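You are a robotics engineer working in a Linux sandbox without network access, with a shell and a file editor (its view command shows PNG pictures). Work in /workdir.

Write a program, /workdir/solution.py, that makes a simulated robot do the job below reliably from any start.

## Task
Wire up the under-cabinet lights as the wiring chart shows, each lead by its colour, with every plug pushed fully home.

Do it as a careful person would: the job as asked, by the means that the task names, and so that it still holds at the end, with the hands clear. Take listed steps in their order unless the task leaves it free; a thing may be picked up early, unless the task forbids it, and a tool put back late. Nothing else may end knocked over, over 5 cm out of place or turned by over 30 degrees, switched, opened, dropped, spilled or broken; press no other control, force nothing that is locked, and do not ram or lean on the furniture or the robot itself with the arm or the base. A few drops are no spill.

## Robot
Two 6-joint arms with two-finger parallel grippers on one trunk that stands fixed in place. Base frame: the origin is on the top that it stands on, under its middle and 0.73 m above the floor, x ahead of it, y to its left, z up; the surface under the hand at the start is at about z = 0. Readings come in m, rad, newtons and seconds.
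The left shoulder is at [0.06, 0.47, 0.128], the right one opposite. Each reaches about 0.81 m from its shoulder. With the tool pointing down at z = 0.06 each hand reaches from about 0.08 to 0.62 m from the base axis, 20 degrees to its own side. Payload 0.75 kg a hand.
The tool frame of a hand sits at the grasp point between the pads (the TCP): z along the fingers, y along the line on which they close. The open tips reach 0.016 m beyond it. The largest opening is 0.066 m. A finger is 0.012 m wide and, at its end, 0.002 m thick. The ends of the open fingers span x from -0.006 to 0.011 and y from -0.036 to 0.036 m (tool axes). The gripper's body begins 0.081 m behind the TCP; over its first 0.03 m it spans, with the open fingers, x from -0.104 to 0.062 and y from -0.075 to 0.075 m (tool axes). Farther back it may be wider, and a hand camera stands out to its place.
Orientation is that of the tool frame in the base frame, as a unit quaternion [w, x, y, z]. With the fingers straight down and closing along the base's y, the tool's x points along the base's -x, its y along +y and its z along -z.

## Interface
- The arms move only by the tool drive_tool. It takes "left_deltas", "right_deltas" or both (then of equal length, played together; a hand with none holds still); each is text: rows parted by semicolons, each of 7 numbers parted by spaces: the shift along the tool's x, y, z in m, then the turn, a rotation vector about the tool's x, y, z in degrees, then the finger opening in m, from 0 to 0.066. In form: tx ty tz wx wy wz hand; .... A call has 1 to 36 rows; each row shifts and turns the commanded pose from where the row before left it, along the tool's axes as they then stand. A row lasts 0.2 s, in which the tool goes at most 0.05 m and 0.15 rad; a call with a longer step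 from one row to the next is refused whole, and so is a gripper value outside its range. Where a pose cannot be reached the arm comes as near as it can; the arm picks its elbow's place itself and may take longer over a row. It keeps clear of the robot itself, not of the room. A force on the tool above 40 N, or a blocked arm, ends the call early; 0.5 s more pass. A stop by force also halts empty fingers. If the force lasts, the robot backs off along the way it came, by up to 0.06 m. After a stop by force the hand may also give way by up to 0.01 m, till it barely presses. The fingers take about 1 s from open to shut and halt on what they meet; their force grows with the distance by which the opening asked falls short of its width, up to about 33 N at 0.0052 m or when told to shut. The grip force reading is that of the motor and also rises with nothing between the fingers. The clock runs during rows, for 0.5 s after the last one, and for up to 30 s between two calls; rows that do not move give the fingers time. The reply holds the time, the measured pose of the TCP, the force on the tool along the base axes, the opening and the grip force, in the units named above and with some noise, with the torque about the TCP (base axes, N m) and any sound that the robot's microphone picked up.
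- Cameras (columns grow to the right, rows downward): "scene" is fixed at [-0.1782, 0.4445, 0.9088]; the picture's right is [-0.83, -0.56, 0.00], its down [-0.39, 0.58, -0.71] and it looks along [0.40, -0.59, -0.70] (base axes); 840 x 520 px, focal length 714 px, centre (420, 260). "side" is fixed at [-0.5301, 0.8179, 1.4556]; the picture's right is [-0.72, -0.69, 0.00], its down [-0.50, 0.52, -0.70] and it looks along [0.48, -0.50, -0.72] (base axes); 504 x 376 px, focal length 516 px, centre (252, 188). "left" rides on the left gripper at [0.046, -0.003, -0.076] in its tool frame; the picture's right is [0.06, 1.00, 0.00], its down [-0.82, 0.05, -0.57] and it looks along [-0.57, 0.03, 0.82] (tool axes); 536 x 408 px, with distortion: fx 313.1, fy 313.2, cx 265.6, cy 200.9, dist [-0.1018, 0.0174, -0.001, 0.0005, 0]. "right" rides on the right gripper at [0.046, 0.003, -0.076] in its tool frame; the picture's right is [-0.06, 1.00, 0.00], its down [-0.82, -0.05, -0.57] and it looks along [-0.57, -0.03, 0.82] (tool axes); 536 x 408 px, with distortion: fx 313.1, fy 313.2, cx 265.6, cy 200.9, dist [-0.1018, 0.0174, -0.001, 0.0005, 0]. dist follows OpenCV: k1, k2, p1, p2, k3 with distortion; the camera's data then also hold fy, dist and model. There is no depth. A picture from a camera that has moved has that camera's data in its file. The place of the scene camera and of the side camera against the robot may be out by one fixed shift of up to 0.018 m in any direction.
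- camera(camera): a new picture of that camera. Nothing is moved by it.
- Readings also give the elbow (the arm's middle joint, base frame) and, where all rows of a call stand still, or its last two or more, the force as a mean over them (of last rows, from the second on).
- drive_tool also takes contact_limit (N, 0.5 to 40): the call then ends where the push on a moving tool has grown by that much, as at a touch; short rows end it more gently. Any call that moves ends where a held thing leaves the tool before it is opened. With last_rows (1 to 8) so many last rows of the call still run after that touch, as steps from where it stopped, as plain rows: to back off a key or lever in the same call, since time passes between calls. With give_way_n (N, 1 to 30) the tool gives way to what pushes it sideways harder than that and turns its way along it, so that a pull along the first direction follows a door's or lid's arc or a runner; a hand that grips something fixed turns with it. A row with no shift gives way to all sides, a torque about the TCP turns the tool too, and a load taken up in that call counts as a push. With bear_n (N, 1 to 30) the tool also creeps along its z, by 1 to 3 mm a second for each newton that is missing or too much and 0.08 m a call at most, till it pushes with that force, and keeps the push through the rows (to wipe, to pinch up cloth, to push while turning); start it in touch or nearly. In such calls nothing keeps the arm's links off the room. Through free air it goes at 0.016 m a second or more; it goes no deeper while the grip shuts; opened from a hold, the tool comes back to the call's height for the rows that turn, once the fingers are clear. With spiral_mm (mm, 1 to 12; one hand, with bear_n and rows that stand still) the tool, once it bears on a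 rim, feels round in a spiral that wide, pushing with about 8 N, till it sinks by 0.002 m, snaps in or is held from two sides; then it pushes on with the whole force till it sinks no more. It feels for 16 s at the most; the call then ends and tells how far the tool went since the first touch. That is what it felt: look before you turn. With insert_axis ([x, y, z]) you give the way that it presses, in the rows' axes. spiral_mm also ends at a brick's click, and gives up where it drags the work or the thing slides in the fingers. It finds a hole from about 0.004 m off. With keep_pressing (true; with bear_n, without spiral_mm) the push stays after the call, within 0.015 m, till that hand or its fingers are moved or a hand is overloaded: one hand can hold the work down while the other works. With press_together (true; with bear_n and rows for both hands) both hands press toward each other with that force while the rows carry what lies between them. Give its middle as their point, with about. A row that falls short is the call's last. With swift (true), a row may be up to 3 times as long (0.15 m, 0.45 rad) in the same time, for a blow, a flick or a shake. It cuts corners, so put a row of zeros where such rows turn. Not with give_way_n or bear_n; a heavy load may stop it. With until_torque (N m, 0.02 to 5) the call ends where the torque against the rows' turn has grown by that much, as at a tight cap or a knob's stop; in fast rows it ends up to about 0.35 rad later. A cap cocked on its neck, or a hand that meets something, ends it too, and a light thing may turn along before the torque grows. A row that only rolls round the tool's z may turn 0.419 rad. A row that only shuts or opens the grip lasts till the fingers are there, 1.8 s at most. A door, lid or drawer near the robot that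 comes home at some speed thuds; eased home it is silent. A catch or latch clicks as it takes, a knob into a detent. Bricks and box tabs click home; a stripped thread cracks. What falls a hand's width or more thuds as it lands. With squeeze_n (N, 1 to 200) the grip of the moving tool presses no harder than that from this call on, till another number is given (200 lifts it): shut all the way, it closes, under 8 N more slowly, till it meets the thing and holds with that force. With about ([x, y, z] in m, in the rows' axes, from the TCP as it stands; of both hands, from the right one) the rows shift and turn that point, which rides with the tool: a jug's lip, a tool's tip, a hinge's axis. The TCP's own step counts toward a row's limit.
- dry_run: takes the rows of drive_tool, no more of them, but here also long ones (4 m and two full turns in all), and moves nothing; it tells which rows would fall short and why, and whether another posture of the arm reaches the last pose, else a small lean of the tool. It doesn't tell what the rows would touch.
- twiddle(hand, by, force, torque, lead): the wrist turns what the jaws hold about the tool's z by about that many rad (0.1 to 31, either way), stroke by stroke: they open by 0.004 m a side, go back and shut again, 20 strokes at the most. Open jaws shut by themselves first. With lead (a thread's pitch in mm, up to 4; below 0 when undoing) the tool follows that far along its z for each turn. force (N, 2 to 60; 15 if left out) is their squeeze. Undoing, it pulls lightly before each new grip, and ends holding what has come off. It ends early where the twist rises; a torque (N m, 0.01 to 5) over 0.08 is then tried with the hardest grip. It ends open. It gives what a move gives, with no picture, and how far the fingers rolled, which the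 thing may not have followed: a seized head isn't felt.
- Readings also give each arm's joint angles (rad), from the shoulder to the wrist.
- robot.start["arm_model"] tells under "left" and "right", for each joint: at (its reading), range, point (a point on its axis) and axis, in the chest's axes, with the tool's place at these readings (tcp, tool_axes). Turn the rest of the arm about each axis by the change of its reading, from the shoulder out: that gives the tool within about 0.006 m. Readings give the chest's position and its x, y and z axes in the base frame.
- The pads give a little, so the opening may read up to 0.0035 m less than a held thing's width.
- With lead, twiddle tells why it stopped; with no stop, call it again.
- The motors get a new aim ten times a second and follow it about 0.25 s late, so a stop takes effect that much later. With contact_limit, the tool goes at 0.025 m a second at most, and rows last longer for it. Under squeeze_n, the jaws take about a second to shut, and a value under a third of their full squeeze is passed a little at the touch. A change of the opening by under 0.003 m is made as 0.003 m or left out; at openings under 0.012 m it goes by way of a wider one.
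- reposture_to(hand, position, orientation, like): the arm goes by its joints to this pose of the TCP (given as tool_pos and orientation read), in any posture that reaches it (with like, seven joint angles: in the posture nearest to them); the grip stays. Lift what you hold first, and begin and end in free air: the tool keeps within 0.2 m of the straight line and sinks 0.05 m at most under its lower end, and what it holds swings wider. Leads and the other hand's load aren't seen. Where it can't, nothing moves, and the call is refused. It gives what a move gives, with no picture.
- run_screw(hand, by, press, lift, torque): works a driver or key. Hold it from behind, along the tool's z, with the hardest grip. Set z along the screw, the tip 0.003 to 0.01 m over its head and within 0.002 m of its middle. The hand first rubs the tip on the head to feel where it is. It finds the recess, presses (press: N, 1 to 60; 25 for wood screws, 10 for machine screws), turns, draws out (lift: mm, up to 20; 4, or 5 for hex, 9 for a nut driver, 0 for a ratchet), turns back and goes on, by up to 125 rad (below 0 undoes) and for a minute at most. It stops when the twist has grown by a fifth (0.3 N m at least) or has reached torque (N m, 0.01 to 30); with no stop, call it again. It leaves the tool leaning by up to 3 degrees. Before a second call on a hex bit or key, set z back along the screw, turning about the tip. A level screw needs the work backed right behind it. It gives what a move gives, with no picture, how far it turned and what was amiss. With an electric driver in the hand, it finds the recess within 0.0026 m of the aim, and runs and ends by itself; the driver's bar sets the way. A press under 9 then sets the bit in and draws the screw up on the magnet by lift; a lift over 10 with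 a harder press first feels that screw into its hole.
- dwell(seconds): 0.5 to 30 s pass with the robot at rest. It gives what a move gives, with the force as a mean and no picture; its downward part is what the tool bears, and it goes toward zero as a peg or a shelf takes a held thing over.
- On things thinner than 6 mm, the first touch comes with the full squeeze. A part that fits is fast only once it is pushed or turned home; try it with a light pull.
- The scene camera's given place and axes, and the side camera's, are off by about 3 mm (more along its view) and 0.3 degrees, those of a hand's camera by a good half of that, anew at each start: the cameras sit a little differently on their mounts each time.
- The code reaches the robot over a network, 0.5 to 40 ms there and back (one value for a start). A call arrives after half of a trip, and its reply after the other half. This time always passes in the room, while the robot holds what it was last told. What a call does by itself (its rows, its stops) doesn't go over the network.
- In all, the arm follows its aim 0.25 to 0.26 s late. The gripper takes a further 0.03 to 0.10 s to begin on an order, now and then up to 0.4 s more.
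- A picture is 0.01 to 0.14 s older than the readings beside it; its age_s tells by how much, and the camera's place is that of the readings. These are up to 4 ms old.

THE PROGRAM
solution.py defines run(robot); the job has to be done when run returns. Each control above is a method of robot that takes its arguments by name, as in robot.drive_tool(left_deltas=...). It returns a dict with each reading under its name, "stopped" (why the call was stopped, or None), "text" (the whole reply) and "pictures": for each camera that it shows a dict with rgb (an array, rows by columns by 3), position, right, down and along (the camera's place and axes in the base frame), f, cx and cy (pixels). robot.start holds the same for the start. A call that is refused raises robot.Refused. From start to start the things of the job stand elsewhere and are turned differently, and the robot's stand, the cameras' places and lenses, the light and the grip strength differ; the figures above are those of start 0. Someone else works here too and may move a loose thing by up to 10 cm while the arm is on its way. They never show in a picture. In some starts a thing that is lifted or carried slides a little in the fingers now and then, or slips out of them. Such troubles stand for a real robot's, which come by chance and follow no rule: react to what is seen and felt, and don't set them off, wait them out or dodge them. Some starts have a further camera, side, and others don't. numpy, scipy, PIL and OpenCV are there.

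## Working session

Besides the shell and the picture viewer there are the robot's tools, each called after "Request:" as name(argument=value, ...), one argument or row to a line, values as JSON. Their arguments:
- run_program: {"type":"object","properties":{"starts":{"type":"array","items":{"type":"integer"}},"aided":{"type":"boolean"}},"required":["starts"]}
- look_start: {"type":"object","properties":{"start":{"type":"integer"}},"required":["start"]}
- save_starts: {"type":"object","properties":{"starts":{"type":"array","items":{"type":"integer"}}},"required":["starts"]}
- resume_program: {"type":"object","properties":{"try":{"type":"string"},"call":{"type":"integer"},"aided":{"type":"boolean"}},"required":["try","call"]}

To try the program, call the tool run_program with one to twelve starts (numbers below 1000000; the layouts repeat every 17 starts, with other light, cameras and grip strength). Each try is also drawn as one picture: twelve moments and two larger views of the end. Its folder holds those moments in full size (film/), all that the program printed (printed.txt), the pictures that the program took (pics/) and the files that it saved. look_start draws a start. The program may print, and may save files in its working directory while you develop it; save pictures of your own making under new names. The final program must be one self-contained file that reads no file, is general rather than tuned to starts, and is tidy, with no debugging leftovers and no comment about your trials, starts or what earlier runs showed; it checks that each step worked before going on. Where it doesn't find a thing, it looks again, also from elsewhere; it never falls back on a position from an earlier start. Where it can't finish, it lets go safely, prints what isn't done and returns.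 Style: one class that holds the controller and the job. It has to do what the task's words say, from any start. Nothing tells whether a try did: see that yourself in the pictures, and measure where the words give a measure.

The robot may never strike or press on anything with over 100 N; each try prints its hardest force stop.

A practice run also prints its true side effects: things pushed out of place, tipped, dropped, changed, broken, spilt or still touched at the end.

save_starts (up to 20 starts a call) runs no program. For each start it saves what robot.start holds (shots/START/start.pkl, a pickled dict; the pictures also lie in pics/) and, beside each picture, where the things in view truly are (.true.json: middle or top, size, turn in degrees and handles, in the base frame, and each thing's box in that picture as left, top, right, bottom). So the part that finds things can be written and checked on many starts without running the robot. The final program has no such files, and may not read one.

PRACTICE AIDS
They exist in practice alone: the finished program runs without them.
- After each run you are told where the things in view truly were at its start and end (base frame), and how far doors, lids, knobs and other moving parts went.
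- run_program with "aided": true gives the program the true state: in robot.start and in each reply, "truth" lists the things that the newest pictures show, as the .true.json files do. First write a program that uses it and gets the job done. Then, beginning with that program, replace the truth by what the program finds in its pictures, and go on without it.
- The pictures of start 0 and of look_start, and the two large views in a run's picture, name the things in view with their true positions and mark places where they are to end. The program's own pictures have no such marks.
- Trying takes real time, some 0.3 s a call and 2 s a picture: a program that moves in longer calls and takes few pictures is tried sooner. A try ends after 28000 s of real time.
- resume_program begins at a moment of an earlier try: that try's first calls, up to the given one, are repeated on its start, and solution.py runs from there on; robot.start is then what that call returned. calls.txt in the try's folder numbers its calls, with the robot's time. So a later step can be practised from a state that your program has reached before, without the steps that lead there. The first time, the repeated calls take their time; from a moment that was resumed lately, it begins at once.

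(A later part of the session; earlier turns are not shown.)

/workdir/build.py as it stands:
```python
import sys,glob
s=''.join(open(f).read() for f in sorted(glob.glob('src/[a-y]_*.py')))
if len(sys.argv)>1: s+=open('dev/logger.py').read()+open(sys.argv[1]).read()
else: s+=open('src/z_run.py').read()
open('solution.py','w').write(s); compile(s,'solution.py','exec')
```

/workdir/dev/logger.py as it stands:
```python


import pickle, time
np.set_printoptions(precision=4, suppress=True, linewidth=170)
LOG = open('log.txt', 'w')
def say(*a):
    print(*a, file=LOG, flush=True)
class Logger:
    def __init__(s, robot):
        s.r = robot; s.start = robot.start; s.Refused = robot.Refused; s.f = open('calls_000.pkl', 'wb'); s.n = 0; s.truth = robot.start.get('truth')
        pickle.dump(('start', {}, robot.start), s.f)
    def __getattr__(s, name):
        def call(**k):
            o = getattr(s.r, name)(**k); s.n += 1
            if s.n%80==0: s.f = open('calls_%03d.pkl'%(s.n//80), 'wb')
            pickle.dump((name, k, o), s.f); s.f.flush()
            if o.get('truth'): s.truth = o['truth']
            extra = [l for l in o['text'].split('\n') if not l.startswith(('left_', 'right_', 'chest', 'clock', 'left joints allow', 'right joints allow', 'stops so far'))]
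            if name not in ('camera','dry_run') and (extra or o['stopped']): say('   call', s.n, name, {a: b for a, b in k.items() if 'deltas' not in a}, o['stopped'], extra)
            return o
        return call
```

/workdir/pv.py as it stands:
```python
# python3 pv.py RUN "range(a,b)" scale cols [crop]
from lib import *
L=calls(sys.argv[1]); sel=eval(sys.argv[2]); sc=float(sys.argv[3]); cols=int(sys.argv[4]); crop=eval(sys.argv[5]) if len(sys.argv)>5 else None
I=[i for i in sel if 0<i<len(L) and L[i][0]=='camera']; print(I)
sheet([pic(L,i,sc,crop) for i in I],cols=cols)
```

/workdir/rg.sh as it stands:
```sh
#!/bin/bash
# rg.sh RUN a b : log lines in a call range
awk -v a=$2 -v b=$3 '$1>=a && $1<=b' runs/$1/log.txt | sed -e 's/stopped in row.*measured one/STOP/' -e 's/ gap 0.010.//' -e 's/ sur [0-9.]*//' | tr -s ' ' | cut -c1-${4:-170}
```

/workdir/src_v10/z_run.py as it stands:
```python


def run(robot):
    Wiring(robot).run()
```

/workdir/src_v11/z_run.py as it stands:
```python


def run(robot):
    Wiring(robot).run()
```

```bash
cd /workdir; ./rg.sh 030_start396 0 32 170 | grep -v haul; echo /workdir/runs/029_start402/state_732.pkl > dev/resume.txt
```

```text
1 move r to [-190.0 180.0 180.0] err [-1.2 -0.3 -0.9] F [-5.2 -9.3 -4. ] gap 0.0660 sag [-1.4 -16.0 -4.5 12.3 3.6 -1.1]
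2 look r 1 sh 0.86 sup 134
2 SURVEY whi(-109,202,36)0.77
2 CHOOSE white (-109,202,36) dimmer out
3 move r to [-109.0 202.0 110.0] err [3.9 -0.5 0.2] F [ -9.1 -11.9 -3.2] gap 0.0660 sag [2.4 -21.5 4.5 12.7 -1.2 -2.0]
4 look r 1 sh 0.90 sup 108
4 PLAN white (-110,201,36) right tilt 25 [-7.0 0.0 13.1] cost 0.6 crowd 0.0 5/0 0/0 15/0 0/0 17/2
5 move r to [-131.1 185.7 59.9] err [1.5 -1.2 -1.2] F [-2.3 -5.9 1.3] gap 0.0400 sag [3.5 -22.1 1.8 18.5 2.0 -8.7]
6 look r 1 sh 0.61 sup 44
6 lying (-110,201,32) z 8.0 [0.1 -0.0 2.5] [-14.1 1.7 -4.3] sh 0.96 sup 141 | [0.2 -0.0 2.4] [-14.4 1.6 -4.3] sh 0.97 sup 143 | [0.5 -0.0 2.0] [-16.3 1.5 -4.3] sh 0.99 su
6 PLAN white (-110,201,32) right tilt 25 [-7.0 0.0 13.1] cost 0.6 crowd 0.0 5/0 0/0 15/0 0/0 17/2
7 move r to [-123.6 195.5 39.4] err [-1.0 -0.4 -0.4] F [-3. -8.2 0.7] gap 0.0240 sag [2.2 -23.0 3.3 18.5 -3.1 -8.4]
8 look r 1 sh 0.52 sup 23
8 lying (-106,200,31) z 10.0 [2.1 -3.0 1.2] [-1.7 -0.6 -1.0] sh 0.95 sup 137
9 move r to [-113.2 197.8 23.1] err [-0.2 2.6 0.6] F [-4. -8.4 0.5] gap 0.0240 sag [1.5 -24.6 7.1 15.4 -1.6 -5.4]
10 move r to [-113.2 197.8 23.1] err [0.2 1.8 0.1] F [ 5.3 9.8 -2.7] gap 0.0241 sag [0.7 -26.6 10.3 16.1 -1.1 -6.2]
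11 OVER white True 0.178
12 move r to [-137.8 181.5 24.7] err [0.4 -2.7 -0.6] F [ 3.3 9.4 -1.1] sag [0.7 -26.6 10.3 16.1 -1.1 -6.2]
13 move r to [-151.8 174.4 55.7] err [-0.0 -3.5 -1.3] F [ 3.2 8.1 -3.4] sag [2.7 -23.7 3.5 15.7 0.1 -7.3]
14 look r 1 sh 0.55 sup 17 held [9.9 0.2 0.3] [-0.2 0.8 0.6] sh 0.73 sup 102 | [11.4 0.1 -0.1] [-0.5 3.3 0.7] sh 0.84 sup 114
22 move r to [-61.6 162.0 37.6] err [-0.4 0.3 0.8] F [-1.9 -0.4 2.3] sag [3.5 -22.5 2.7 12.8 -1.8 -2.1]
23 look r 1 sh 1.00 sup 30 held [10.1 0.3 0.7] [-0.0 3.3 0.6] sh 0.84 sup 116 tip [-23.8 2.6 -2.3] ang [0.4 -0.1 0.5]
24 move r to [-49.3 161.9 36.9] err [0.8 0.1 0.4] F [-4.8 -8. 0.2] sag [4.3 -24.5 7.7 10.0 -6.6 -0.0]
25 look r 1 sh 0.84 sup 33 held [10.1 0.3 0.7] [-0.2 3.5 0.7] sh 0.86 sup 118 tip [-7.9 0.3 0.1] ang [-0.1 0.3 -0.3]
26 move r to [-43.3 161.9 36.9] err [0.6 1.2 0.7] F [-4.7 -7.1 1.1] sag [4.8 -25.6 11.7 6.9 -7.7 3.7]
27 look r 0 sh 0.83 sup 4 held [10.1 0.3 0.7] [-0.1 3.4 0.7] sh 0.83 sup 114 tip [-2.3 1.3 0.6] ang [0.4 -0.1 0.1]
28 move r to [-43.3 161.9 36.9] err [-0.8 -1.1 -1.7] F [0.6 2.8 2.3] sag [3.9 -25.2 6.8 11.1 -5.4 -2.1]
29 look r 1 sh 0.89 sup 34 held [10.1 0.3 0.7] [-0.1 3.3 0.7] sh 0.86 sup 118 tip [-3.9 -1.0 -1.7] ang [-0.0 -0.2 -0.2]
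30 move r to [-43.3 161.9 37.0] err [-0.3 0.5 1.0] F [-5.4 -7.9 1.1] sag [3.4 -24.5 7.8 10.3 -6.5 -2.1]
31 look r 0 sh 0.94 sup 4 held [10.1 0.2 0.7] [-0.3 3.3 0.7] sh 0.87 sup 120 tip [-3.1 0.6 0.7] ang [-0.1 0.1 -0.1]
32 move r to [-36.3 161.9 36.9] err [-2.5 1.0 0.4] F [ -8.1 -10.4 3.3] sag [3.4 -24.5 7.8 10.3 -6.5 -2.1]
```

Request:
resume_program(
  try="029_start402",
  call=732,
  aided=true,
)

```text
start 402: the program ran to its end; ended at 1162 s after 187 calls; force stops 1, the hardest at 40 N; side effects: none; picture: runs/031_start402/film.png
truly, at the start (base frame, m): black lead middle [0.336, -0.102, 0.003]; black plug middle [0.388, -0.04, 0.006], turned -58.0 degrees; black plug middle [0.415, -0.084, 0.006], turned -58.0 degrees; white lead middle [0.19, 0.055, 0.003]; white plug middle [0.271, 0.046, 0.006], turned -115.0 degrees; white plug middle [0.249, -0.001, 0.006], turned -114.0 degrees; red lead middle [0.308, -0.397, 0.002]; red plug middle [0.416, -0.43, 0.006], turned -120.0 degrees; red plug middle [0.39, -0.475, 0.006], turned -120.0 degrees; blue lead middle [0.274, -0.195, 0.002]; blue plug middle [0.385, -0.209, 0.006], turned -111.0 degrees; blue plug middle [0.367, -0.258, 0.006], turned -111.0 degrees; yellow lead middle [0.288, -0.303, 0.002]; yellow plug middle [0.4, -0.313, 0.006], turned -109.0 degrees; yellow plug middle [0.383, -0.363, 0.006], turned -108.0 degrees; hot water header middle [0.409, 0.527, 0.026], turned -90.0 degrees
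truly, at the end (base frame, m): black lead middle [0.419, -0.024, 0.038]; black plug middle [0.441, 0.044, 0.026], turned -88.0 degrees; black plug middle [0.441, -0.03, 0.026], turned -89.0 degrees; white lead middle [0.366, -0.102, 0.016]; white plug middle [0.441, -0.07, 0.026], turned -90.0 degrees; white plug middle [0.441, -0.132, 0.026], turned -90.0 degrees; red lead middle [0.352, -0.294, 0.011]; red plug middle [0.441, -0.172, 0.026], turned -90.0 degrees; red plug middle [0.441, -0.417, 0.026], turned -90.0 degrees; blue lead middle [0.334, -0.272, 0.012]; blue plug middle [0.441, -0.212, 0.026], turned -90.0 degrees; blue plug middle [0.441, -0.325, 0.026], turned -90.0 degrees; yellow lead middle [0.355, -0.38, 0.013]; yellow plug middle [0.441, -0.252, 0.026], turned -89.0 degrees; yellow plug middle [0.441, -0.509, 0.026], turned -90.0 degrees; blue handled valve middle [0.314, 0.3, 0.03], turned -102.0 degrees
Trouble: stopped in row 4 (left hand): the force on the tool passed its limit at 40 N (the readings are from after the stop); the commanded pose is now the measured one
```

```bash
cd /workdir; grep -nE "CHOOSE|PLAN|DRAW|TROUBLE|SNAG|DEPTH|PRESS|END|PULL|OVER|PUSHED" runs/031_start402/log.txt | cut -d: -f2- | cut -c1-170
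```

```text
0 PRESS dimmer out
0 PLAN white (-17,162,0) right tilt 25 [-4.0 0.0 13.1] cost 3.5 crowd 0.0 0/0 0/0 0/0 0/0 0/0
2 DEPTH dimmer out 7.6 sh 1.00 sup 143 SHORT
4 DEPTH dimmer out 7.7 sh 1.00 sup 142 SHORT
6 DEPTH dimmer out 7.5 sh 1.00 sup 141 SHORT
30 PUSHED dimmer out False
33 DEPTH dimmer out 7.7 sh 1.00 sup 148 SHORT
33 PRESS dimmer out
33 PLAN white (-17,162,0) left tilt 40 [-7.8 0.0 12.7] cost 3.6 crowd 0.0 0/0 0/0 0/0 0/0 0/0
43 DEPTH dimmer out 7.7 sh 1.00 sup 135 SHORT
45 DEPTH dimmer out 7.4 sh 1.00 sup 132 SHORT
47 DEPTH dimmer out 7.3 sh 1.00 sup 135 SHORT
52 PULL dimmer out
53 TROUBLE in follow stopped in row 4 (left hand): the force on the tool passed its limit at 40 N (the readings are from after the stop); the commanded pose is now the me
62 DEPTH supply out 10.4 sh 0.81 sup 103 home
64 DEPTH dimmer in 10.5 sh 0.75 sup 80 home
66 DEPTH dimmer out 7.3 sh 1.00 sup 146 SHORT
68 DEPTH splitter in 9.6 sh 1.00 sup 149 home
70 DEPTH splitter A 10.2 sh 1.00 sup 146 home
72 DEPTH splitter B 10.1 sh 1.00 sup 150 home
74 DEPTH splitter C 10.0 sh 1.00 sup 148 home
76 DEPTH sink light 10.1 sh 1.00 sup 150 home
78 DEPTH range light 10.3 sh 1.00 sup 150 home
80 DEPTH pantry light 10.2 sh 1.00 sup 150 home
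80 PRESS dimmer out
80 PLAN white (-17,162,0) right tilt 25 [-4.0 0.0 13.1] cost 4.5 crowd 0.0 0/0 0/0 0/0 0/0 0/0
82 DEPTH dimmer out 7.5 sh 1.00 sup 145 SHORT
85 DEPTH dimmer out 7.4 sh 1.00 sup 141 SHORT
87 DEPTH dimmer out 7.4 sh 0.96 sup 135 SHORT
90 PULL dimmer out
105 DEPTH supply out 10.3 sh 0.86 sup 102 home
107 DEPTH dimmer in 10.6 sh 0.76 sup 82 home
109 DEPTH splitter in 9.6 sh 1.00 sup 146 home
111 DEPTH splitter A 10.2 sh 1.00 sup 146 home
113 DEPTH splitter B 10.1 sh 0.99 sup 148 home
115 DEPTH splitter C 9.8 sh 1.00 sup 148 home
117 DEPTH sink light 10.1 sh 1.00 sup 150 home
119 DEPTH range light 10.2 sh 1.00 sup 150 home
121 DEPTH pantry light 10.2 sh 1.00 sup 150 home
129 CHOOSE white (-73,171,30) dimmer out
131 PLAN white (-75,172,33) right tilt 25 [-4.0 0.0 13.1] cost 0.5 crowd 0.0 0/0 0/0 0/0 0/0 0/0
133 PLAN white (-75,172,32) right tilt 25 [-4.0 0.0 13.1] cost 0.5 crowd 0.0 0/0 0/0 0/0 0/0 0/0
137 OVER white False 0.000
162 PUSHED dimmer out True
165 DEPTH dimmer out 10.1 sh 1.00 sup 146 home
167 DEPTH supply out 10.2 sh 0.86 sup 102 home
169 DEPTH dimmer in 10.3 sh 0.71 sup 73 home
171 DEPTH dimmer out 10.0 sh 1.00 sup 145 home
173 DEPTH splitter in 9.7 sh 1.00 sup 150 home
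175 DEPTH splitter A 10.3 sh 1.00 sup 146 home
177 DEPTH splitter B 10.0 sh 1.00 sup 148 home
179 DEPTH splitter C 9.8 sh 1.00 sup 148 home
181 DEPTH sink light 10.1 sh 1.00 sup 150 home
183 DEPTH range light 10.3 sh 1.00 sup 150 home
185 DEPTH pantry light 10.1 sh 1.00 sup 150 home
END 10 10 calls 187 clock 1161.5 cpu 14
```

View /workdir/runs/031_start402/film.png

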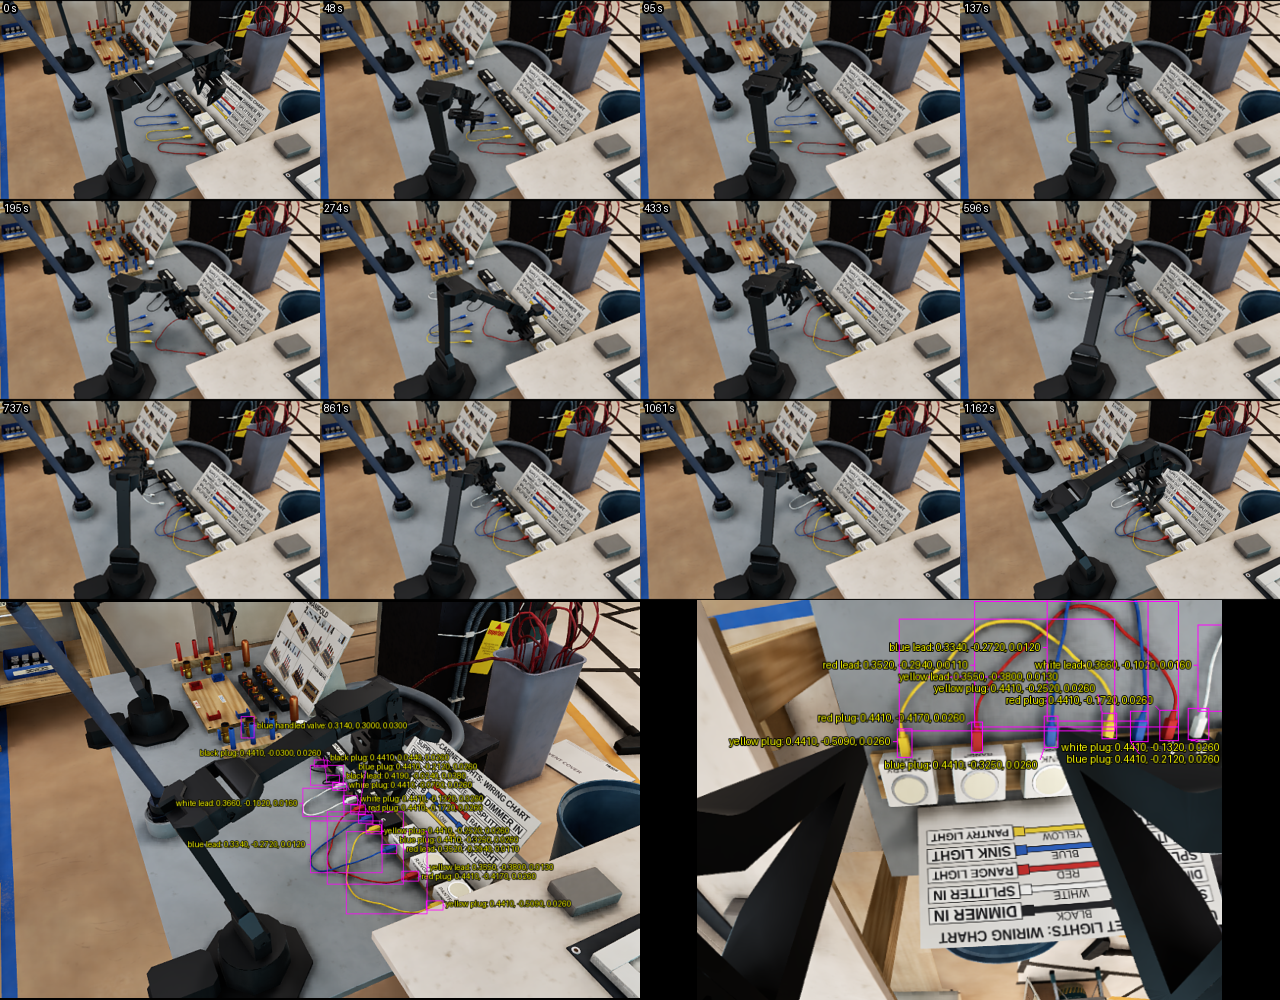

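```bash
cd /workdir; ./rg.sh 031_start402 44 58 200 | grep -v haul; echo; ./rg.sh 031_start402 86 104 200; python3 pv.py 031_start402 "[47,52,90,92,93,94,95,96,107,129,165,169,171]" 0.6 3 | tail -1
```

```text
44 move l to [-35.3 162.4 55.0] err [0.5 -1.1 -0.9] F [-1. 1.4 2. ] gap 0.0236 sag [1.1 -23.2 9.7 6.9 -6.1 9.8]
45 look l 1 sh 0.75 sup 26
45 DEPTH dimmer out 7.4 sh 1.00 sup 132 SHORT
46 move l to [-35.6 162.5 55.2] err [-0.8 -0.2 -1.4] F [-1.6 6.1 -3.8] gap 0.0236 sag [0.2 -26.0 12.7 7.1 -8.5 9.8]
47 look l 1 sh 0.78 sup 26
47 DEPTH dimmer out 7.3 sh 1.00 sup 135 SHORT
48 move l to [-23.2 162.5 39.6] err [2.1 -0.4 -0.2] F [-5.4 12.5 1.1] gap 0.0236 sag [2.0 -33.1 21.7 5.6 -11.2 11.7]
49 move l to [-23.2 162.5 39.6] err [1.5 -0.1 -1.7] F [ 7.4 -14.4 -3. ] gap 0.0236 sag [3.0 -35.0 25.5 7.2 -9.6 12.1]
50 move l to [-23.2 162.5 39.6] err [0.9 0.7 -1.9] F [ 3.4 -4.4 -3.9] gap 0.0234 sag [3.6 -35.0 29.6 8.2 -11.4 12.4]
52 look l 1 sh 0.64 sup 20 held [3.1 -0.1 -0.6] [-0.3 2.4 -1.3] sh 0.91 sup 124 tip [10.6 0.5 -1.5] ang [-0.2 4.0 -1.6]
52 PULL dimmer out
53 TROUBLE in follow STOP
56 move l to [-52.7 164.6 71.6] err [-4.8 0.5 6.0] F [ 8.9 -20.7 -1.3] gap 0.0240 sag [1.0 -26.0 20.6 3.3 -7.9 5.6]
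58 move l to [-132.0 662.2 301.0] err [-9.9 3.9 1.9] F [ 0. -0.6 -4.7] gap 0.0660 sag [10.0 -17.0 11.6 -5.7 -3.7 14.6]

86 move r to [-27.8 163.8 57.6] err [0.9 -0.3 -0.3] F [ 6.6 12.7 -2.5] gap 0.0237 sag [3.4 -23.1 7.3 5.7 -5.3 -4.2]
87 look r 1 sh 0.50 sup 19
87 DEPTH dimmer out 7.4 sh 0.96 sup 135 SHORT
88 move r to [-19.5 163.5 39.4] err [-0.0 -0.1 0.9] F [-5.8 -8.4 1. ] gap 0.0237 sag [3.0 -20.6 3.8 8.3 -1.9 -4.7]
90 look r 1 sh 0.38 sup 12 held [0.7 -0.1 -0.6] [-0.0 -0.8 -0.7] sh 1.00 sup 137 tip [8.1 -0.3 -0.4] ang [-0.0 -0.2 -2.8]
90 PULL dimmer out
91 move r to [-38.9 163.1 39.9] err [-1.7 2.7 -0.0] F [ 6.4 11.9 -2.8] sag [3.0 -20.6 3.8 8.3 -1.9 -4.7]
92 look r 0 sh 0.71 sup 5 held [1.2 -0.1 -0.9] [-0.0 -0.9 0.8] sh 0.99 sup 135 tip [-12.6 3.5 -0.7] ang [0.2 -0.6 -0.6]
94 move r to [-54.7 165.7 39.9] err [-0.6 1.2 -0.9] F [ 7.2 10.8 -2.6] sag [3.0 -20.6 3.8 8.3 -1.9 -4.7]
95 haul [-59.0 166.4 52.6] lag [3.6 -36.4 -2.5 11.2 -3.3 -8.0] F [ 0.2 -1. -5.4]
96 haul [-60.5 168.7 69.5] lag [5.0 -39.0 4.3 5.1 -5.6 -3.7] F [ 0.2 -0.2 -6. ]
97 haul [-58.9 166.9 69.8] lag [-1.1 -35.5 10.8 7.4 -4.6 -3.8] F [ 4.2 6.2 -2.1]
98 haul [-75.0 167.5 70.5] lag [1.6 -36.4 15.3 3.2 -5.0 -3.1] F [ 6.1 9.7 -1.9]
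99 haul [-89.1 165.4 69.4] lag [5.2 -37.3 12.8 2.0 -5.3 0.7] F [ 4.9 10.7 -1.6]
100 move r to [-89.1 165.4 35.7] err [0.3 -0.4 1.5] F [0.6 1.8 3.4] sag [1.2 -21.1 6.1 6.2 -3.4 -2.9]
101 move r to [-89.1 165.4 23.7] err [0.4 -0.6 0.4] F [1.8 2.1 3.3] sag [1.2 -21.1 6.1 6.2 -3.4 -2.9]
103 move r to [-107.5 165.4 64.7] err [-0.1 -0.9 -1.1] F [ 0.3 -0.3 -5.7] gap 0.0238 sag [1.9 -21.0 3.7 5.6 -1.9 -1.5]
104 move r to [-59.4 277.0 84.7] err [0.5 0.9 -1.1] F [ -4.9 -13.8 -1.2] gap 0.0660 sag [1.6 -25.6 9.5 6.8 -4.3 1.2]
[47, 52, 90, 92, 107, 129, 165, 169, 171]
```

View /workdir/v/s.png

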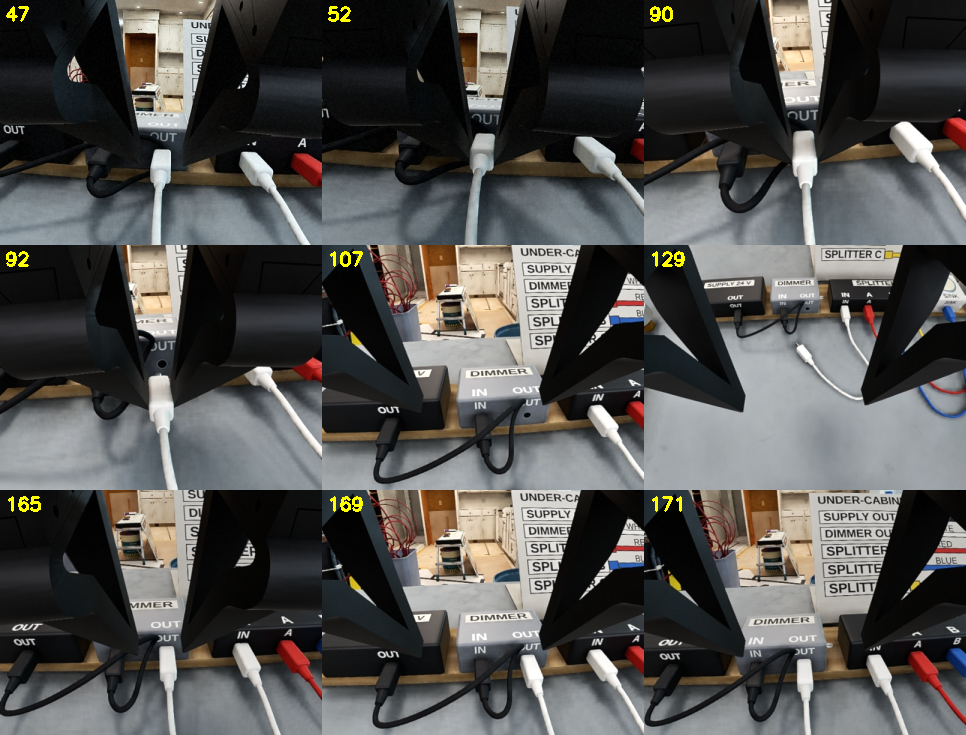

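```bash
cd /workdir; cp -r src src_v12; python3 build.py dev/full.py; df -h . | tail -1
```

```text
/dev/vda        252G   32G   50G  39% /
```

Request:
run_program(
  starts=[408,409,410,411,412,413,414,415,416,417,418,419],
  aided=true,
)

```text
start 408: the program ran to its end; ended at 999 s after 731 calls; force stops 0; side effects: none; picture: runs/032_start408/film.png
truly, at the start (base frame, m): black lead middle [0.325, -0.023, 0.003]; black plug middle [0.41, -0.026, 0.006], turned -127.0 degrees; black plug middle [0.379, -0.068, 0.006], turned -127.0 degrees; white lead middle [0.236, 0.062, 0.003]; white plug middle [0.317, 0.058, 0.006], turned -112.0 degrees; white plug middle [0.298, 0.01, 0.006], turned -112.0 degrees; red lead middle [0.261, -0.553, 0.002]; red plug middle [0.355, -0.49, 0.006], turned -69.0 degrees; red plug middle [0.373, -0.538, 0.006], turned -69.0 degrees; blue lead middle [0.3, -0.232, 0.002]; blue plug middle [0.4, -0.191, 0.006], turned -74.0 degrees; blue plug middle [0.414, -0.241, 0.006], turned -74.0 degrees; yellow lead middle [0.209, -0.288, 0.002]; yellow plug middle [0.321, -0.278, 0.006], turned -98.0 degrees; yellow plug middle [0.314, -0.33, 0.006], turned -98.0 degrees; hot water header middle [0.409, 0.527, 0.026], turned -90.0 degrees
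truly, at the end (base frame, m): black lead middle [0.37, -0.009, 0.015]; black plug middle [0.441, 0.045, 0.026], turned -90.0 degrees; black plug middle [0.441, -0.03, 0.026], turned -90.0 degrees; white lead middle [0.366, -0.102, 0.016]; white plug middle [0.441, -0.07, 0.026], turned -90.0 degrees; white plug middle [0.441, -0.132, 0.026], turned -90.0 degrees; red lead middle [0.352, -0.294, 0.011]; red plug middle [0.441, -0.172, 0.026], turned -89.0 degrees; red plug middle [0.441, -0.417, 0.026], turned -90.0 degrees; blue lead middle [0.335, -0.261, 0.013]; blue plug middle [0.441, -0.212, 0.026], turned -90.0 degrees; blue plug middle [0.441, -0.325, 0.026], turned -90.0 degrees; yellow lead middle [0.356, -0.38, 0.013]; yellow plug middle [0.441, -0.252, 0.026], turned -89.0 degrees; yellow plug middle [0.441, -0.509, 0.026], turned -90.0 degrees; blue handled valve middle [0.239, 0.298, 0.03], turned -82.0 degrees

start 409: the program ran to its end; ended at 1014 s after 747 calls; force stops 0; side effects: none; picture: runs/032_start409/film.png
truly, at the start (base frame, m): black lead middle [0.25, -0.155, 0.003]; black plug middle [0.298, -0.09, 0.006], turned -55.0 degrees; black plug middle [0.328, -0.133, 0.006], turned -55.0 degrees; white lead middle [0.301, 0.067, 0.003]; white plug middle [0.381, 0.06, 0.006], turned -114.0 degrees; white plug middle [0.36, 0.012, 0.006], turned -114.0 degrees; red lead middle [0.285, -0.456, 0.002]; red plug middle [0.389, -0.412, 0.006], turned -80.0 degrees; red plug middle [0.398, -0.463, 0.006], turned -80.0 degrees; blue lead middle [0.309, -0.111, 0.005]; blue plug middle [0.418, -0.083, 0.006], turned -93.0 degrees; blue plug middle [0.415, -0.135, 0.006], turned -93.0 degrees; yellow lead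 middle [0.215, -0.306, 0.002]; yellow plug middle [0.326, -0.325, 0.006], turned -113.0 degrees; yellow plug middle [0.305, -0.373, 0.006], turned -113.0 degrees; hot water header middle [0.409, 0.527, 0.026], turned -90.0 degrees
truly, at the end (base frame, m): black lead middle [0.368, 0.013, 0.013]; black plug middle [0.441, 0.045, 0.026], turned -91.0 degrees; black plug middle [0.441, -0.03, 0.026], turned -90.0 degrees; white lead middle [0.365, -0.101, 0.016]; white plug middle [0.441, -0.07, 0.026], turned -90.0 degrees; white plug middle [0.441, -0.132, 0.026], turned -90.0 degrees; red lead middle [0.352, -0.294, 0.012]; red plug middle [0.441, -0.172, 0.026], turned -89.0 degrees; red plug middle [0.441, -0.417, 0.026], turned -90.0 degrees; blue lead middle [0.335, -0.272, 0.013]; blue plug middle [0.441, -0.212, 0.026], turned -90.0 degrees; blue plug middle [0.441, -0.325, 0.026], turned -90.0 degrees; yellow lead middle [0.355, -0.38, 0.012]; yellow plug middle [0.441, -0.252, 0.026], turned -89.0 degrees; yellow plug middle [0.441, -0.509, 0.026], turned -90.0 degrees; blue handled valve middle [0.314, 0.3, 0.03], turned -102.0 degrees

start 410: the program ran to its end; ended at 948 s after 706 calls; force stops 0; side effects: none; picture: runs/032_start410/film.png
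truly, at the start (base frame, m): black lead middle [0.307, -0.127, 0.003]; black plug middle [0.381, -0.095, 0.006], turned -85.0 degrees; black plug middle [0.385, -0.147, 0.006], turned -85.0 degrees; white lead middle [0.19, 0.023, 0.003]; white plug middle [0.271, 0.032, 0.006], turned -102.0 degrees; white plug middle [0.26, -0.019, 0.006], turned -102.0 degrees; red lead middle [0.271, -0.542, 0.002]; red plug middle [0.367, -0.482, 0.006], turned -72.0 degrees; red plug middle [0.384, -0.531, 0.006], turned -72.0 degrees; blue lead middle [0.257, -0.19, 0.002]; blue plug middle [0.365, -0.221, 0.006], turned -120.0 degrees; blue plug middle [0.339, -0.266, 0.006], turned -120.0 degrees; yellow lead middle [0.317, -0.249, 0.003]; yellow plug middle [0.43, -0.25, 0.006], turned -104.0 degrees; yellow plug middle [0.417, -0.3, 0.006], turned -104.0 degrees; hot water header middle [0.409, 0.527, 0.026], turned -90.0 degrees
truly, at the end (base frame, m): black lead middle [0.366, 0.007, 0.018]; black plug middle [0.441, 0.045, 0.027], turned -90.0 degrees; black plug middle [0.441, -0.03, 0.026], turned -90.0 degrees; white lead middle [0.365, -0.102, 0.017]; white plug middle [0.441, -0.07, 0.026], turned -90.0 degrees; white plug middle [0.441, -0.132, 0.026], turned -90.0 degrees; red lead middle [0.352, -0.294, 0.011]; red plug middle [0.441, -0.172, 0.026], turned -89.0 degrees; red plug middle [0.441, -0.417, 0.026], turned -90.0 degrees; blue lead middle [0.334, -0.273, 0.012]; blue plug middle [0.441, -0.212, 0.026], turned -90.0 degrees; blue plug middle [0.441, -0.325, 0.026], turned -90.0 degrees; yellow lead middle [0.356, -0.381, 0.013]; yellow plug middle [0.441, -0.252, 0.026], turned -89.0 degrees; yellow plug middle [0.441, -0.509, 0.026], turned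 -90.0 degrees; blue handled valve middle [0.314, 0.3, 0.03], turned -102.0 degrees

start 411: the program ran to its end; ended at 1098 s after 832 calls; force stops 0; side effects: none; picture: runs/032_start411/film.png
truly, at the start (base frame, m): black lead middle [0.325, 0.019, 0.003]; black plug middle [0.401, 0.045, 0.006], turned -89.0 degrees; black plug middle [0.402, -0.007, 0.006], turned -89.0 degrees; white lead middle [0.347, 0.133, 0.003]; white plug middle [0.426, 0.146, 0.006], turned -99.0 degrees; white plug middle [0.418, 0.094, 0.006], turned -99.0 degrees; red lead middle [0.295, -0.458, 0.002]; red plug middle [0.405, -0.438, 0.006], turned -93.0 degrees; red plug middle [0.403, -0.49, 0.006], turned -93.0 degrees; blue lead middle [0.279, -0.25, 0.002]; blue plug middle [0.355, -0.167, 0.006], turned -56.0 degrees; blue plug middle [0.384, -0.21, 0.006], turned -56.0 degrees; yellow lead middle [0.287, -0.351, 0.002]; yellow plug middle [0.371, -0.276, 0.006], turned -61.0 degrees; yellow plug middle [0.396, -0.321, 0.006], turned -61.0 degrees; blue tube middle [0.3, 0.262, 0.051], turned -90.0 degrees
truly, at the end (base frame, m): black lead middle [0.366, 0.057, 0.017]; black plug middle [0.441, 0.095, 0.026], turned -90.0 degrees; black plug middle [0.441, 0.02, 0.026], turned -90.0 degrees; white lead middle [0.365, -0.051, 0.018]; white plug middle [0.441, -0.02, 0.026], turned -90.0 degrees; white plug middle [0.441, -0.082, 0.026], turned -90.0 degrees; red lead middle [0.352, -0.244, 0.011]; red plug middle [0.441, -0.122, 0.026], turned -89.0 degrees; red plug middle [0.441, -0.367, 0.026], turned -90.0 degrees; blue lead middle [0.334, -0.22, 0.012]; blue plug middle [0.441, -0.162, 0.026], turned -90.0 degrees; blue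 plug middle [0.441, -0.275, 0.026], turned -90.0 degrees; yellow lead middle [0.356, -0.331, 0.012]; yellow plug middle [0.441, -0.202, 0.026], turned -90.0 degrees; yellow plug middle [0.441, -0.459, 0.026], turned -91.0 degrees; blue handled valve middle [0.314, 0.35, 0.03], turned -102.0 degrees

start 412: the program ran to its end; ended at 932 s after 702 calls; force stops 0; side effects: none; picture: runs/032_start412/film.png
truly, at the start (base frame, m): black lead middle [0.316, -0.098, 0.003]; black plug middle [0.392, -0.069, 0.006], turned -88.0 degrees; black plug middle [0.394, -0.121, 0.006], turned -88.0 degrees; white lead middle [0.345, -0.009, 0.003]; white plug middle [0.423, 0.013, 0.006], turned -93.0 degrees; white plug middle [0.421, -0.039, 0.006], turned -93.0 degrees; red lead middle [0.319, -0.572, 0.002]; red plug middle [0.394, -0.488, 0.006], turned -55.0 degrees; red plug middle [0.424, -0.53, 0.006], turned -55.0 degrees; blue lead middle [0.257, -0.232, 0.002]; blue plug middle [0.364, -0.214, 0.006], turned -86.0 degrees; blue plug middle [0.367, -0.266, 0.006], turned -86.0 degrees; yellow lead middle [0.195, -0.322, 0.002]; yellow plug middle [0.296, -0.273, 0.006], turned -77.0 degrees; yellow plug middle [0.307, -0.324, 0.006], turned -77.0 degrees; hot water header middle [0.409, 0.527, 0.026], turned -90.0 degrees
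truly, at the end (base frame, m): black lead middle [0.366, 0.007, 0.016]; black plug middle [0.441, 0.045, 0.026], turned -90.0 degrees; black plug middle [0.441, -0.03, 0.026], turned -90.0 degrees; white lead middle [0.366, -0.101, 0.016]; white plug middle [0.441, -0.07, 0.026], turned -90.0 degrees; white plug middle [0.441, -0.132, 0.026], turned -90.0 degrees; red lead middle [0.352, -0.294, 0.011]; red plug middle [0.441, -0.172, 0.026], turned -90.0 degrees; red plug middle [0.441, -0.417, 0.026], turned -90.0 degrees; blue lead middle [0.335, -0.258, 0.013]; blue plug middle [0.441, -0.212, 0.026], turned -90.0 degrees; blue plug middle [0.441, -0.325, 0.026], turned -90.0 degrees; yellow lead middle [0.355, -0.38, 0.013]; yellow plug middle [0.441, -0.252, 0.026], turned -89.0 degrees; yellow plug middle [0.441, -0.509, 0.026], turned -90.0 degrees; blue handled valve middle [0.314, 0.3, 0.03], turned -102.0 degrees

start 413: the program ran to its end; ended at 886 s after 659 calls; force stops 0; side effects: none; picture: runs/032_start413/film.png
truly, at the start (base frame, m): black lead middle [0.274, -0.059, 0.003]; black plug middle [0.349, -0.088, 0.006], turned -130.0 degrees; black plug middle [0.316, -0.128, 0.006], turned -130.0 degrees; white lead middle [0.303, 0.092, 0.003]; white plug middle [0.381, 0.115, 0.006], turned -92.0 degrees; white plug middle [0.379, 0.063, 0.006], turned -92.0 degrees; red lead middle [0.278, -0.453, 0.002]; red plug middle [0.386, -0.42, 0.006], turned -86.0 degrees; red plug middle [0.389, -0.472, 0.006], turned -86.0 degrees; blue lead middle [0.269, -0.163, 0.002]; blue plug middle [0.379, -0.186, 0.006], turned -115.0 degrees; blue plug middle [0.357, -0.233, 0.006], turned -115.0 degrees; yellow lead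 middle [0.301, -0.321, 0.002]; yellow plug middle [0.406, -0.279, 0.006], turned -81.0 degrees; yellow plug middle [0.414, -0.33, 0.006], turned -81.0 degrees; hot water header middle [0.409, 0.527, 0.026], turned -90.0 degrees
truly, at the end (base frame, m): black lead middle [0.366, 0.007, 0.018]; black plug middle [0.441, 0.045, 0.026], turned -90.0 degrees; black plug middle [0.441, -0.03, 0.026], turned -90.0 degrees; white lead middle [0.366, -0.103, 0.014]; white plug middle [0.441, -0.07, 0.026], turned -90.0 degrees; white plug middle [0.441, -0.132, 0.026], turned -90.0 degrees; red lead middle [0.352, -0.294, 0.011]; red plug middle [0.441, -0.172, 0.026], turned -89.0 degrees; red plug middle [0.441, -0.417, 0.026], turned -90.0 degrees; blue lead middle [0.334, -0.27, 0.012]; blue plug middle [0.441, -0.212, 0.026], turned -90.0 degrees; blue plug middle [0.441, -0.325, 0.026], turned -90.0 degrees; yellow lead middle [0.355, -0.38, 0.012]; yellow plug middle [0.441, -0.252, 0.026], turned -89.0 degrees; yellow plug middle [0.441, -0.509, 0.026], turned -90.0 degrees; blue handled valve middle [0.239, 0.298, 0.03], turned -82.0 degrees

start 414: the program ran to its end; ended at 1022 s after 744 calls; force stops 0; side effects: none; picture: runs/032_start414/film.png
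truly, at the start (base frame, m): black lead middle [0.312, -0.049, 0.003]; black plug middle [0.392, -0.035, 0.006], turned -98.0 degrees; black plug middle [0.384, -0.086, 0.006], turned -98.0 degrees; white lead middle [0.299, 0.047, 0.003]; white plug middle [0.364, 0.095, 0.006], turned -73.0 degrees; white plug middle [0.38, 0.045, 0.006], turned -73.0 degrees; red lead middle [0.218, -0.34, 0.003]; red plug middle [0.328, -0.37, 0.006], turned -117.0 degrees; red plug middle [0.3, -0.415, 0.006], turned -117.0 degrees; blue lead middle [0.273, -0.12, 0.002]; blue plug middle [0.384, -0.136, 0.006], turned -112.0 degrees; blue plug middle [0.365, -0.184, 0.006], turned -112.0 degrees; yellow lead middle [0.21, -0.263, 0.003]; yellow plug middle [0.317, -0.225, 0.006], turned -82.0 degrees; yellow plug middle [0.321, -0.276, 0.006], turned -84.0 degrees; copper hammer arrester middle [0.465, 0.349, 0.05], turned -90.0 degrees
truly, at the end (base frame, m): black lead middle [0.366, 0.057, 0.017]; black plug middle [0.441, 0.095, 0.027], turned -90.0 degrees; black plug middle [0.441, 0.02, 0.026], turned -90.0 degrees; white lead middle [0.365, -0.051, 0.016]; white plug middle [0.441, -0.02, 0.026], turned -90.0 degrees; white plug middle [0.441, -0.082, 0.026], turned -90.0 degrees; red lead middle [0.352, -0.244, 0.011]; red plug middle [0.441, -0.122, 0.026], turned -89.0 degrees; red plug middle [0.441, -0.367, 0.026], turned -91.0 degrees; blue lead middle [0.336, -0.228, 0.013]; blue plug middle [0.441, -0.162, 0.026], turned -90.0 degrees; blue plug middle [0.441, -0.275, 0.026], turned -90.0 degrees; yellow lead middle [0.356, -0.33, 0.012]; yellow plug middle [0.441, -0.202, 0.026], turned -89.0 degrees; yellow plug middle [0.441, -0.459, 0.026], turned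 -90.0 degrees; blue handled valve middle [0.314, 0.35, 0.03], turned -102.0 degrees

start 415: the program ran to its end; ended at 1194 s after 841 calls; force stops 1, the hardest at 40 N; side effects: none; picture: runs/032_start415/film.png
truly, at the start (base frame, m): black lead middle [0.244, -0.17, 0.003]; black plug middle [0.324, -0.155, 0.006], turned -98.0 degrees; black plug middle [0.316, -0.207, 0.006], turned -98.0 degrees; white lead middle [0.315, -0.066, 0.003]; white plug middle [0.387, -0.029, 0.006], turned -82.0 degrees; white plug middle [0.394, -0.081, 0.006], turned -82.0 degrees; red lead middle [0.296, -0.478, 0.002]; red plug middle [0.391, -0.417, 0.006], turned -71.0 degrees; red plug middle [0.408, -0.467, 0.006], turned -71.0 degrees; blue lead middle [0.318, -0.183, 0.004]; blue plug middle [0.416, -0.137, 0.006], turned -74.0 degrees; blue plug middle [0.43, -0.187, 0.006], turned -74.0 degrees; yellow lead middle [0.301, -0.321, 0.002]; yellow plug middle [0.413, -0.315, 0.006], turned -100.0 degrees; yellow plug middle [0.404, -0.366, 0.006], turned -100.0 degrees; hot water header middle [0.409, 0.527, 0.026], turned -90.0 degrees
truly, at the end (base frame, m): black lead middle [0.366, 0.007, 0.017]; black plug middle [0.441, 0.045, 0.026], turned -90.0 degrees; black plug middle [0.441, -0.03, 0.026], turned -90.0 degrees; white lead middle [0.365, -0.101, 0.017]; white plug middle [0.441, -0.07, 0.026], turned -90.0 degrees; white plug middle [0.441, -0.132, 0.026], turned -90.0 degrees; red lead middle [0.352, -0.294, 0.011]; red plug middle [0.441, -0.172, 0.026], turned -90.0 degrees; red plug middle [0.441, -0.417, 0.026], turned -90.0 degrees; blue lead middle [0.335, -0.271, 0.015]; blue plug middle [0.441, -0.212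, 0.026], turned -90.0 degrees; blue plug middle [0.441, -0.325, 0.026], turned -90.0 degrees; yellow lead middle [0.355, -0.38, 0.013]; yellow plug middle [0.441, -0.252, 0.026], turned -90.0 degrees; yellow plug middle [0.441, -0.509, 0.026], turned -90.0 degrees; blue handled valve middle [0.314, 0.3, 0.03], turned -102.0 degrees
Trouble: stopped in row 5 (right hand): the force on the tool passed its limit at 40 N (the readings are from after the stop); the commanded pose is now the measured one

start 416: the program ran to its end; ended at 923 s after 700 calls; force stops 0; side effects: none; picture: runs/032_start416/film.png
truly, at the start (base frame, m): black lead middle [0.292, -0.007, 0.003]; black plug middle [0.37, -0.03, 0.006], turned -125.0 degrees; black plug middle [0.34, -0.072, 0.006], turned -125.0 degrees; white lead middle [0.344, 0.089, 0.003]; white plug middle [0.425, 0.09, 0.006], turned -108.0 degrees; white plug middle [0.409, 0.04, 0.006], turned -108.0 degrees; red lead middle [0.304, -0.429, 0.002]; red plug middle [0.407, -0.475, 0.006], turned -128.0 degrees; red plug middle [0.376, -0.517, 0.006], turned -128.0 degrees; blue lead middle [0.276, -0.163, 0.002]; blue plug middle [0.388, -0.152, 0.006], turned -98.0 degrees; blue plug middle [0.381, -0.203, 0.006], turned -98.0 degrees; yellow lead middle [0.314, -0.245, 0.002]; yellow plug middle [0.426, -0.25, 0.006], turned -106.0 degrees; yellow plug middle [0.412, -0.3, 0.006], turned -106.0 degrees; hot water header middle [0.409, 0.527, 0.026], turned -90.0 degrees
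truly, at the end (base frame, m): black lead middle [0.366, 0.007, 0.017]; black plug middle [0.441, 0.045, 0.026], turned -90.0 degrees; black plug middle [0.441, -0.03, 0.026], turned -90.0 degrees; white lead middle [0.366, -0.103, 0.014]; white plug middle [0.441, -0.07, 0.026], turned -90.0 degrees; white plug middle [0.441, -0.132, 0.026], turned -90.0 degrees; red lead middle [0.352, -0.294, 0.011]; red plug middle [0.441, -0.172, 0.026], turned -90.0 degrees; red plug middle [0.441, -0.417, 0.026], turned -90.0 degrees; blue lead middle [0.334, -0.271, 0.013]; blue plug middle [0.441, -0.212, 0.026], turned -90.0 degrees; blue plug middle [0.441, -0.325, 0.026], turned -90.0 degrees; yellow lead middle [0.356, -0.379, 0.012]; yellow plug middle [0.441, -0.252, 0.026], turned -90.0 degrees; yellow plug middle [0.441, -0.509, 0.026], turned -90.0 degrees; blue handled valve middle [0.314, 0.3, 0.03], turned -102.0 degrees

start 417: the program ran to its end; ended at 1107 s after 826 calls; force stops 0; side effects: none; picture: runs/032_start417/film.png
truly, at the start (base frame, m): black lead middle [0.35, -0.084, 0.003]; black plug middle [0.426, -0.058, 0.006], turned -90.0 degrees; black plug middle [0.426, -0.11, 0.006], turned -90.0 degrees; white lead middle [0.281, 0.033, 0.003]; white plug middle [0.353, 0.071, 0.006], turned -81.0 degrees; white plug middle [0.361, 0.019, 0.006], turned -81.0 degrees; red lead middle [0.322, -0.391, 0.002]; red plug middle [0.428, -0.431, 0.006], turned -116.0 degrees; red plug middle [0.398, -0.471, 0.006], turned -126.0 degrees; blue lead middle [0.268, -0.235, 0.002]; blue plug middle [0.337, -0.146, 0.006], turned -51.0 degrees; blue plug middle [0.369, -0.186, 0.006], turned -51.0 degrees; yellow lead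 middle [0.283, -0.317, 0.003]; yellow plug middle [0.386, -0.282, 0.006], turned -81.0 degrees; yellow plug middle [0.396, -0.315, 0.006], turned -82.0 degrees; hot water header middle [0.409, 0.527, 0.026], turned -90.0 degrees
truly, at the end (base frame, m): black lead middle [0.366, 0.007, 0.018]; black plug middle [0.441, 0.045, 0.026], turned -90.0 degrees; black plug middle [0.441, -0.03, 0.026], turned -90.0 degrees; white lead middle [0.366, -0.102, 0.015]; white plug middle [0.441, -0.07, 0.026], turned -90.0 degrees; white plug middle [0.441, -0.132, 0.026], turned -90.0 degrees; red lead middle [0.352, -0.294, 0.011]; red plug middle [0.441, -0.172, 0.026], turned -90.0 degrees; red plug middle [0.441, -0.417, 0.026], turned -90.0 degrees; blue lead middle [0.334, -0.27, 0.013]; blue plug middle [0.441, -0.212, 0.026], turned -90.0 degrees; blue plug middle [0.441, -0.325, 0.026], turned -90.0 degrees; yellow lead middle [0.355, -0.381, 0.012]; yellow plug middle [0.441, -0.252, 0.026], turned -90.0 degrees; yellow plug middle [0.441, -0.509, 0.026], turned -91.0 degrees; blue handled valve middle [0.314, 0.3, 0.03], turned -102.0 degrees

start 418: the program ran to its end; ended at 836 s after 630 calls; force stops 0; side effects: none; picture: runs/032_start418/film.png
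truly, at the start (base frame, m): black lead middle [0.24, -0.087, 0.003]; black plug middle [0.319, -0.105, 0.006], turned -122.0 degrees; black plug middle [0.292, -0.149, 0.006], turned -121.0 degrees; white lead middle [0.259, 0.029, 0.003]; white plug middle [0.34, 0.025, 0.006], turned -111.0 degrees; white plug middle [0.321, -0.023, 0.006], turned -111.0 degrees; red lead middle [0.297, -0.57, 0.002]; red plug middle [0.377, -0.491, 0.006], turned -59.0 degrees; red plug middle [0.404, -0.535, 0.006], turned -59.0 degrees; blue lead middle [0.328, -0.156, 0.002]; blue plug middle [0.402, -0.065, 0.006], turned -78.0 degrees; blue plug middle [0.413, -0.116, 0.006], turned -78.0 degrees; yellow lead middle [0.189, -0.324, 0.002]; yellow plug middle [0.297, -0.294, 0.006], turned -88.0 degrees; yellow plug middle [0.299, -0.346, 0.006], turned -88.0 degrees; hot water header middle [0.409, 0.527, 0.026], turned -90.0 degrees
truly, at the end (base frame, m): black lead middle [0.366, 0.007, 0.017]; black plug middle [0.441, 0.045, 0.026], turned -90.0 degrees; black plug middle [0.441, -0.03, 0.025], turned -90.0 degrees; white lead middle [0.365, -0.101, 0.016]; white plug middle [0.441, -0.07, 0.026], turned -90.0 degrees; white plug middle [0.441, -0.132, 0.026], turned -90.0 degrees; red lead middle [0.352, -0.294, 0.011]; red plug middle [0.441, -0.172, 0.026], turned -89.0 degrees; red plug middle [0.441, -0.417, 0.026], turned -90.0 degrees; blue lead middle [0.342, -0.295, 0.013]; blue plug middle [0.441, -0.212, 0.026], turned -90.0 degrees; blue plug middle [0.441, -0.325, 0.026], turned -90.0 degrees; yellow lead middle [0.356, -0.38, 0.013]; yellow plug middle [0.441, -0.252, 0.026], turned -89.0 degrees; yellow plug middle [0.441, -0.509, 0.026], turned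 -90.0 degrees; blue handled valve middle [0.239, 0.298, 0.03], turned -82.0 degrees

start 419: the program ran to its end; ended at 885 s after 675 calls; force stops 0; side effects: none; picture: runs/032_start419/film.png
truly, at the start (base frame, m): black lead middle [0.336, -0.102, 0.003]; black plug middle [0.388, -0.039, 0.006], turned -58.0 degrees; black plug middle [0.415, -0.084, 0.006], turned -58.0 degrees; white lead middle [0.19, 0.055, 0.003]; white plug middle [0.271, 0.046, 0.006], turned -114.0 degrees; white plug middle [0.249, -0.001, 0.006], turned -114.0 degrees; red lead middle [0.308, -0.397, 0.002]; red plug middle [0.416, -0.43, 0.006], turned -120.0 degrees; red plug middle [0.39, -0.475, 0.006], turned -120.0 degrees; blue lead middle [0.274, -0.195, 0.002]; blue plug middle [0.385, -0.209, 0.006], turned -111.0 degrees; blue plug middle [0.367, -0.258, 0.006], turned -111.0 degrees; yellow lead middle [0.288, -0.303, 0.002]; yellow plug middle [0.4, -0.313, 0.006], turned -108.0 degrees; yellow plug middle [0.383, -0.363, 0.006], turned -108.0 degrees; hot water header middle [0.409, 0.527, 0.026], turned -90.0 degrees
truly, at the end (base frame, m): black lead middle [0.366, 0.007, 0.018]; black plug middle [0.441, 0.045, 0.026], turned -90.0 degrees; black plug middle [0.441, -0.03, 0.026], turned -90.0 degrees; white lead middle [0.366, -0.103, 0.014]; white plug middle [0.441, -0.07, 0.026], turned -90.0 degrees; white plug middle [0.441, -0.132, 0.026], turned -90.0 degrees; red lead middle [0.352, -0.294, 0.011]; red plug middle [0.441, -0.172, 0.026], turned -90.0 degrees; red plug middle [0.441, -0.417, 0.026], turned -90.0 degrees; blue lead middle [0.334, -0.27, 0.012]; blue plug middle [0.441, -0.212, 0.026], turned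 -90.0 degrees; blue plug middle [0.441, -0.325, 0.026], turned -90.0 degrees; yellow lead middle [0.356, -0.38, 0.013]; yellow plug middle [0.441, -0.252, 0.026], turned -90.0 degrees; yellow plug middle [0.441, -0.509, 0.026], turned -90.0 degrees; blue handled valve middle [0.314, 0.3, 0.03], turned -102.0 degrees
```

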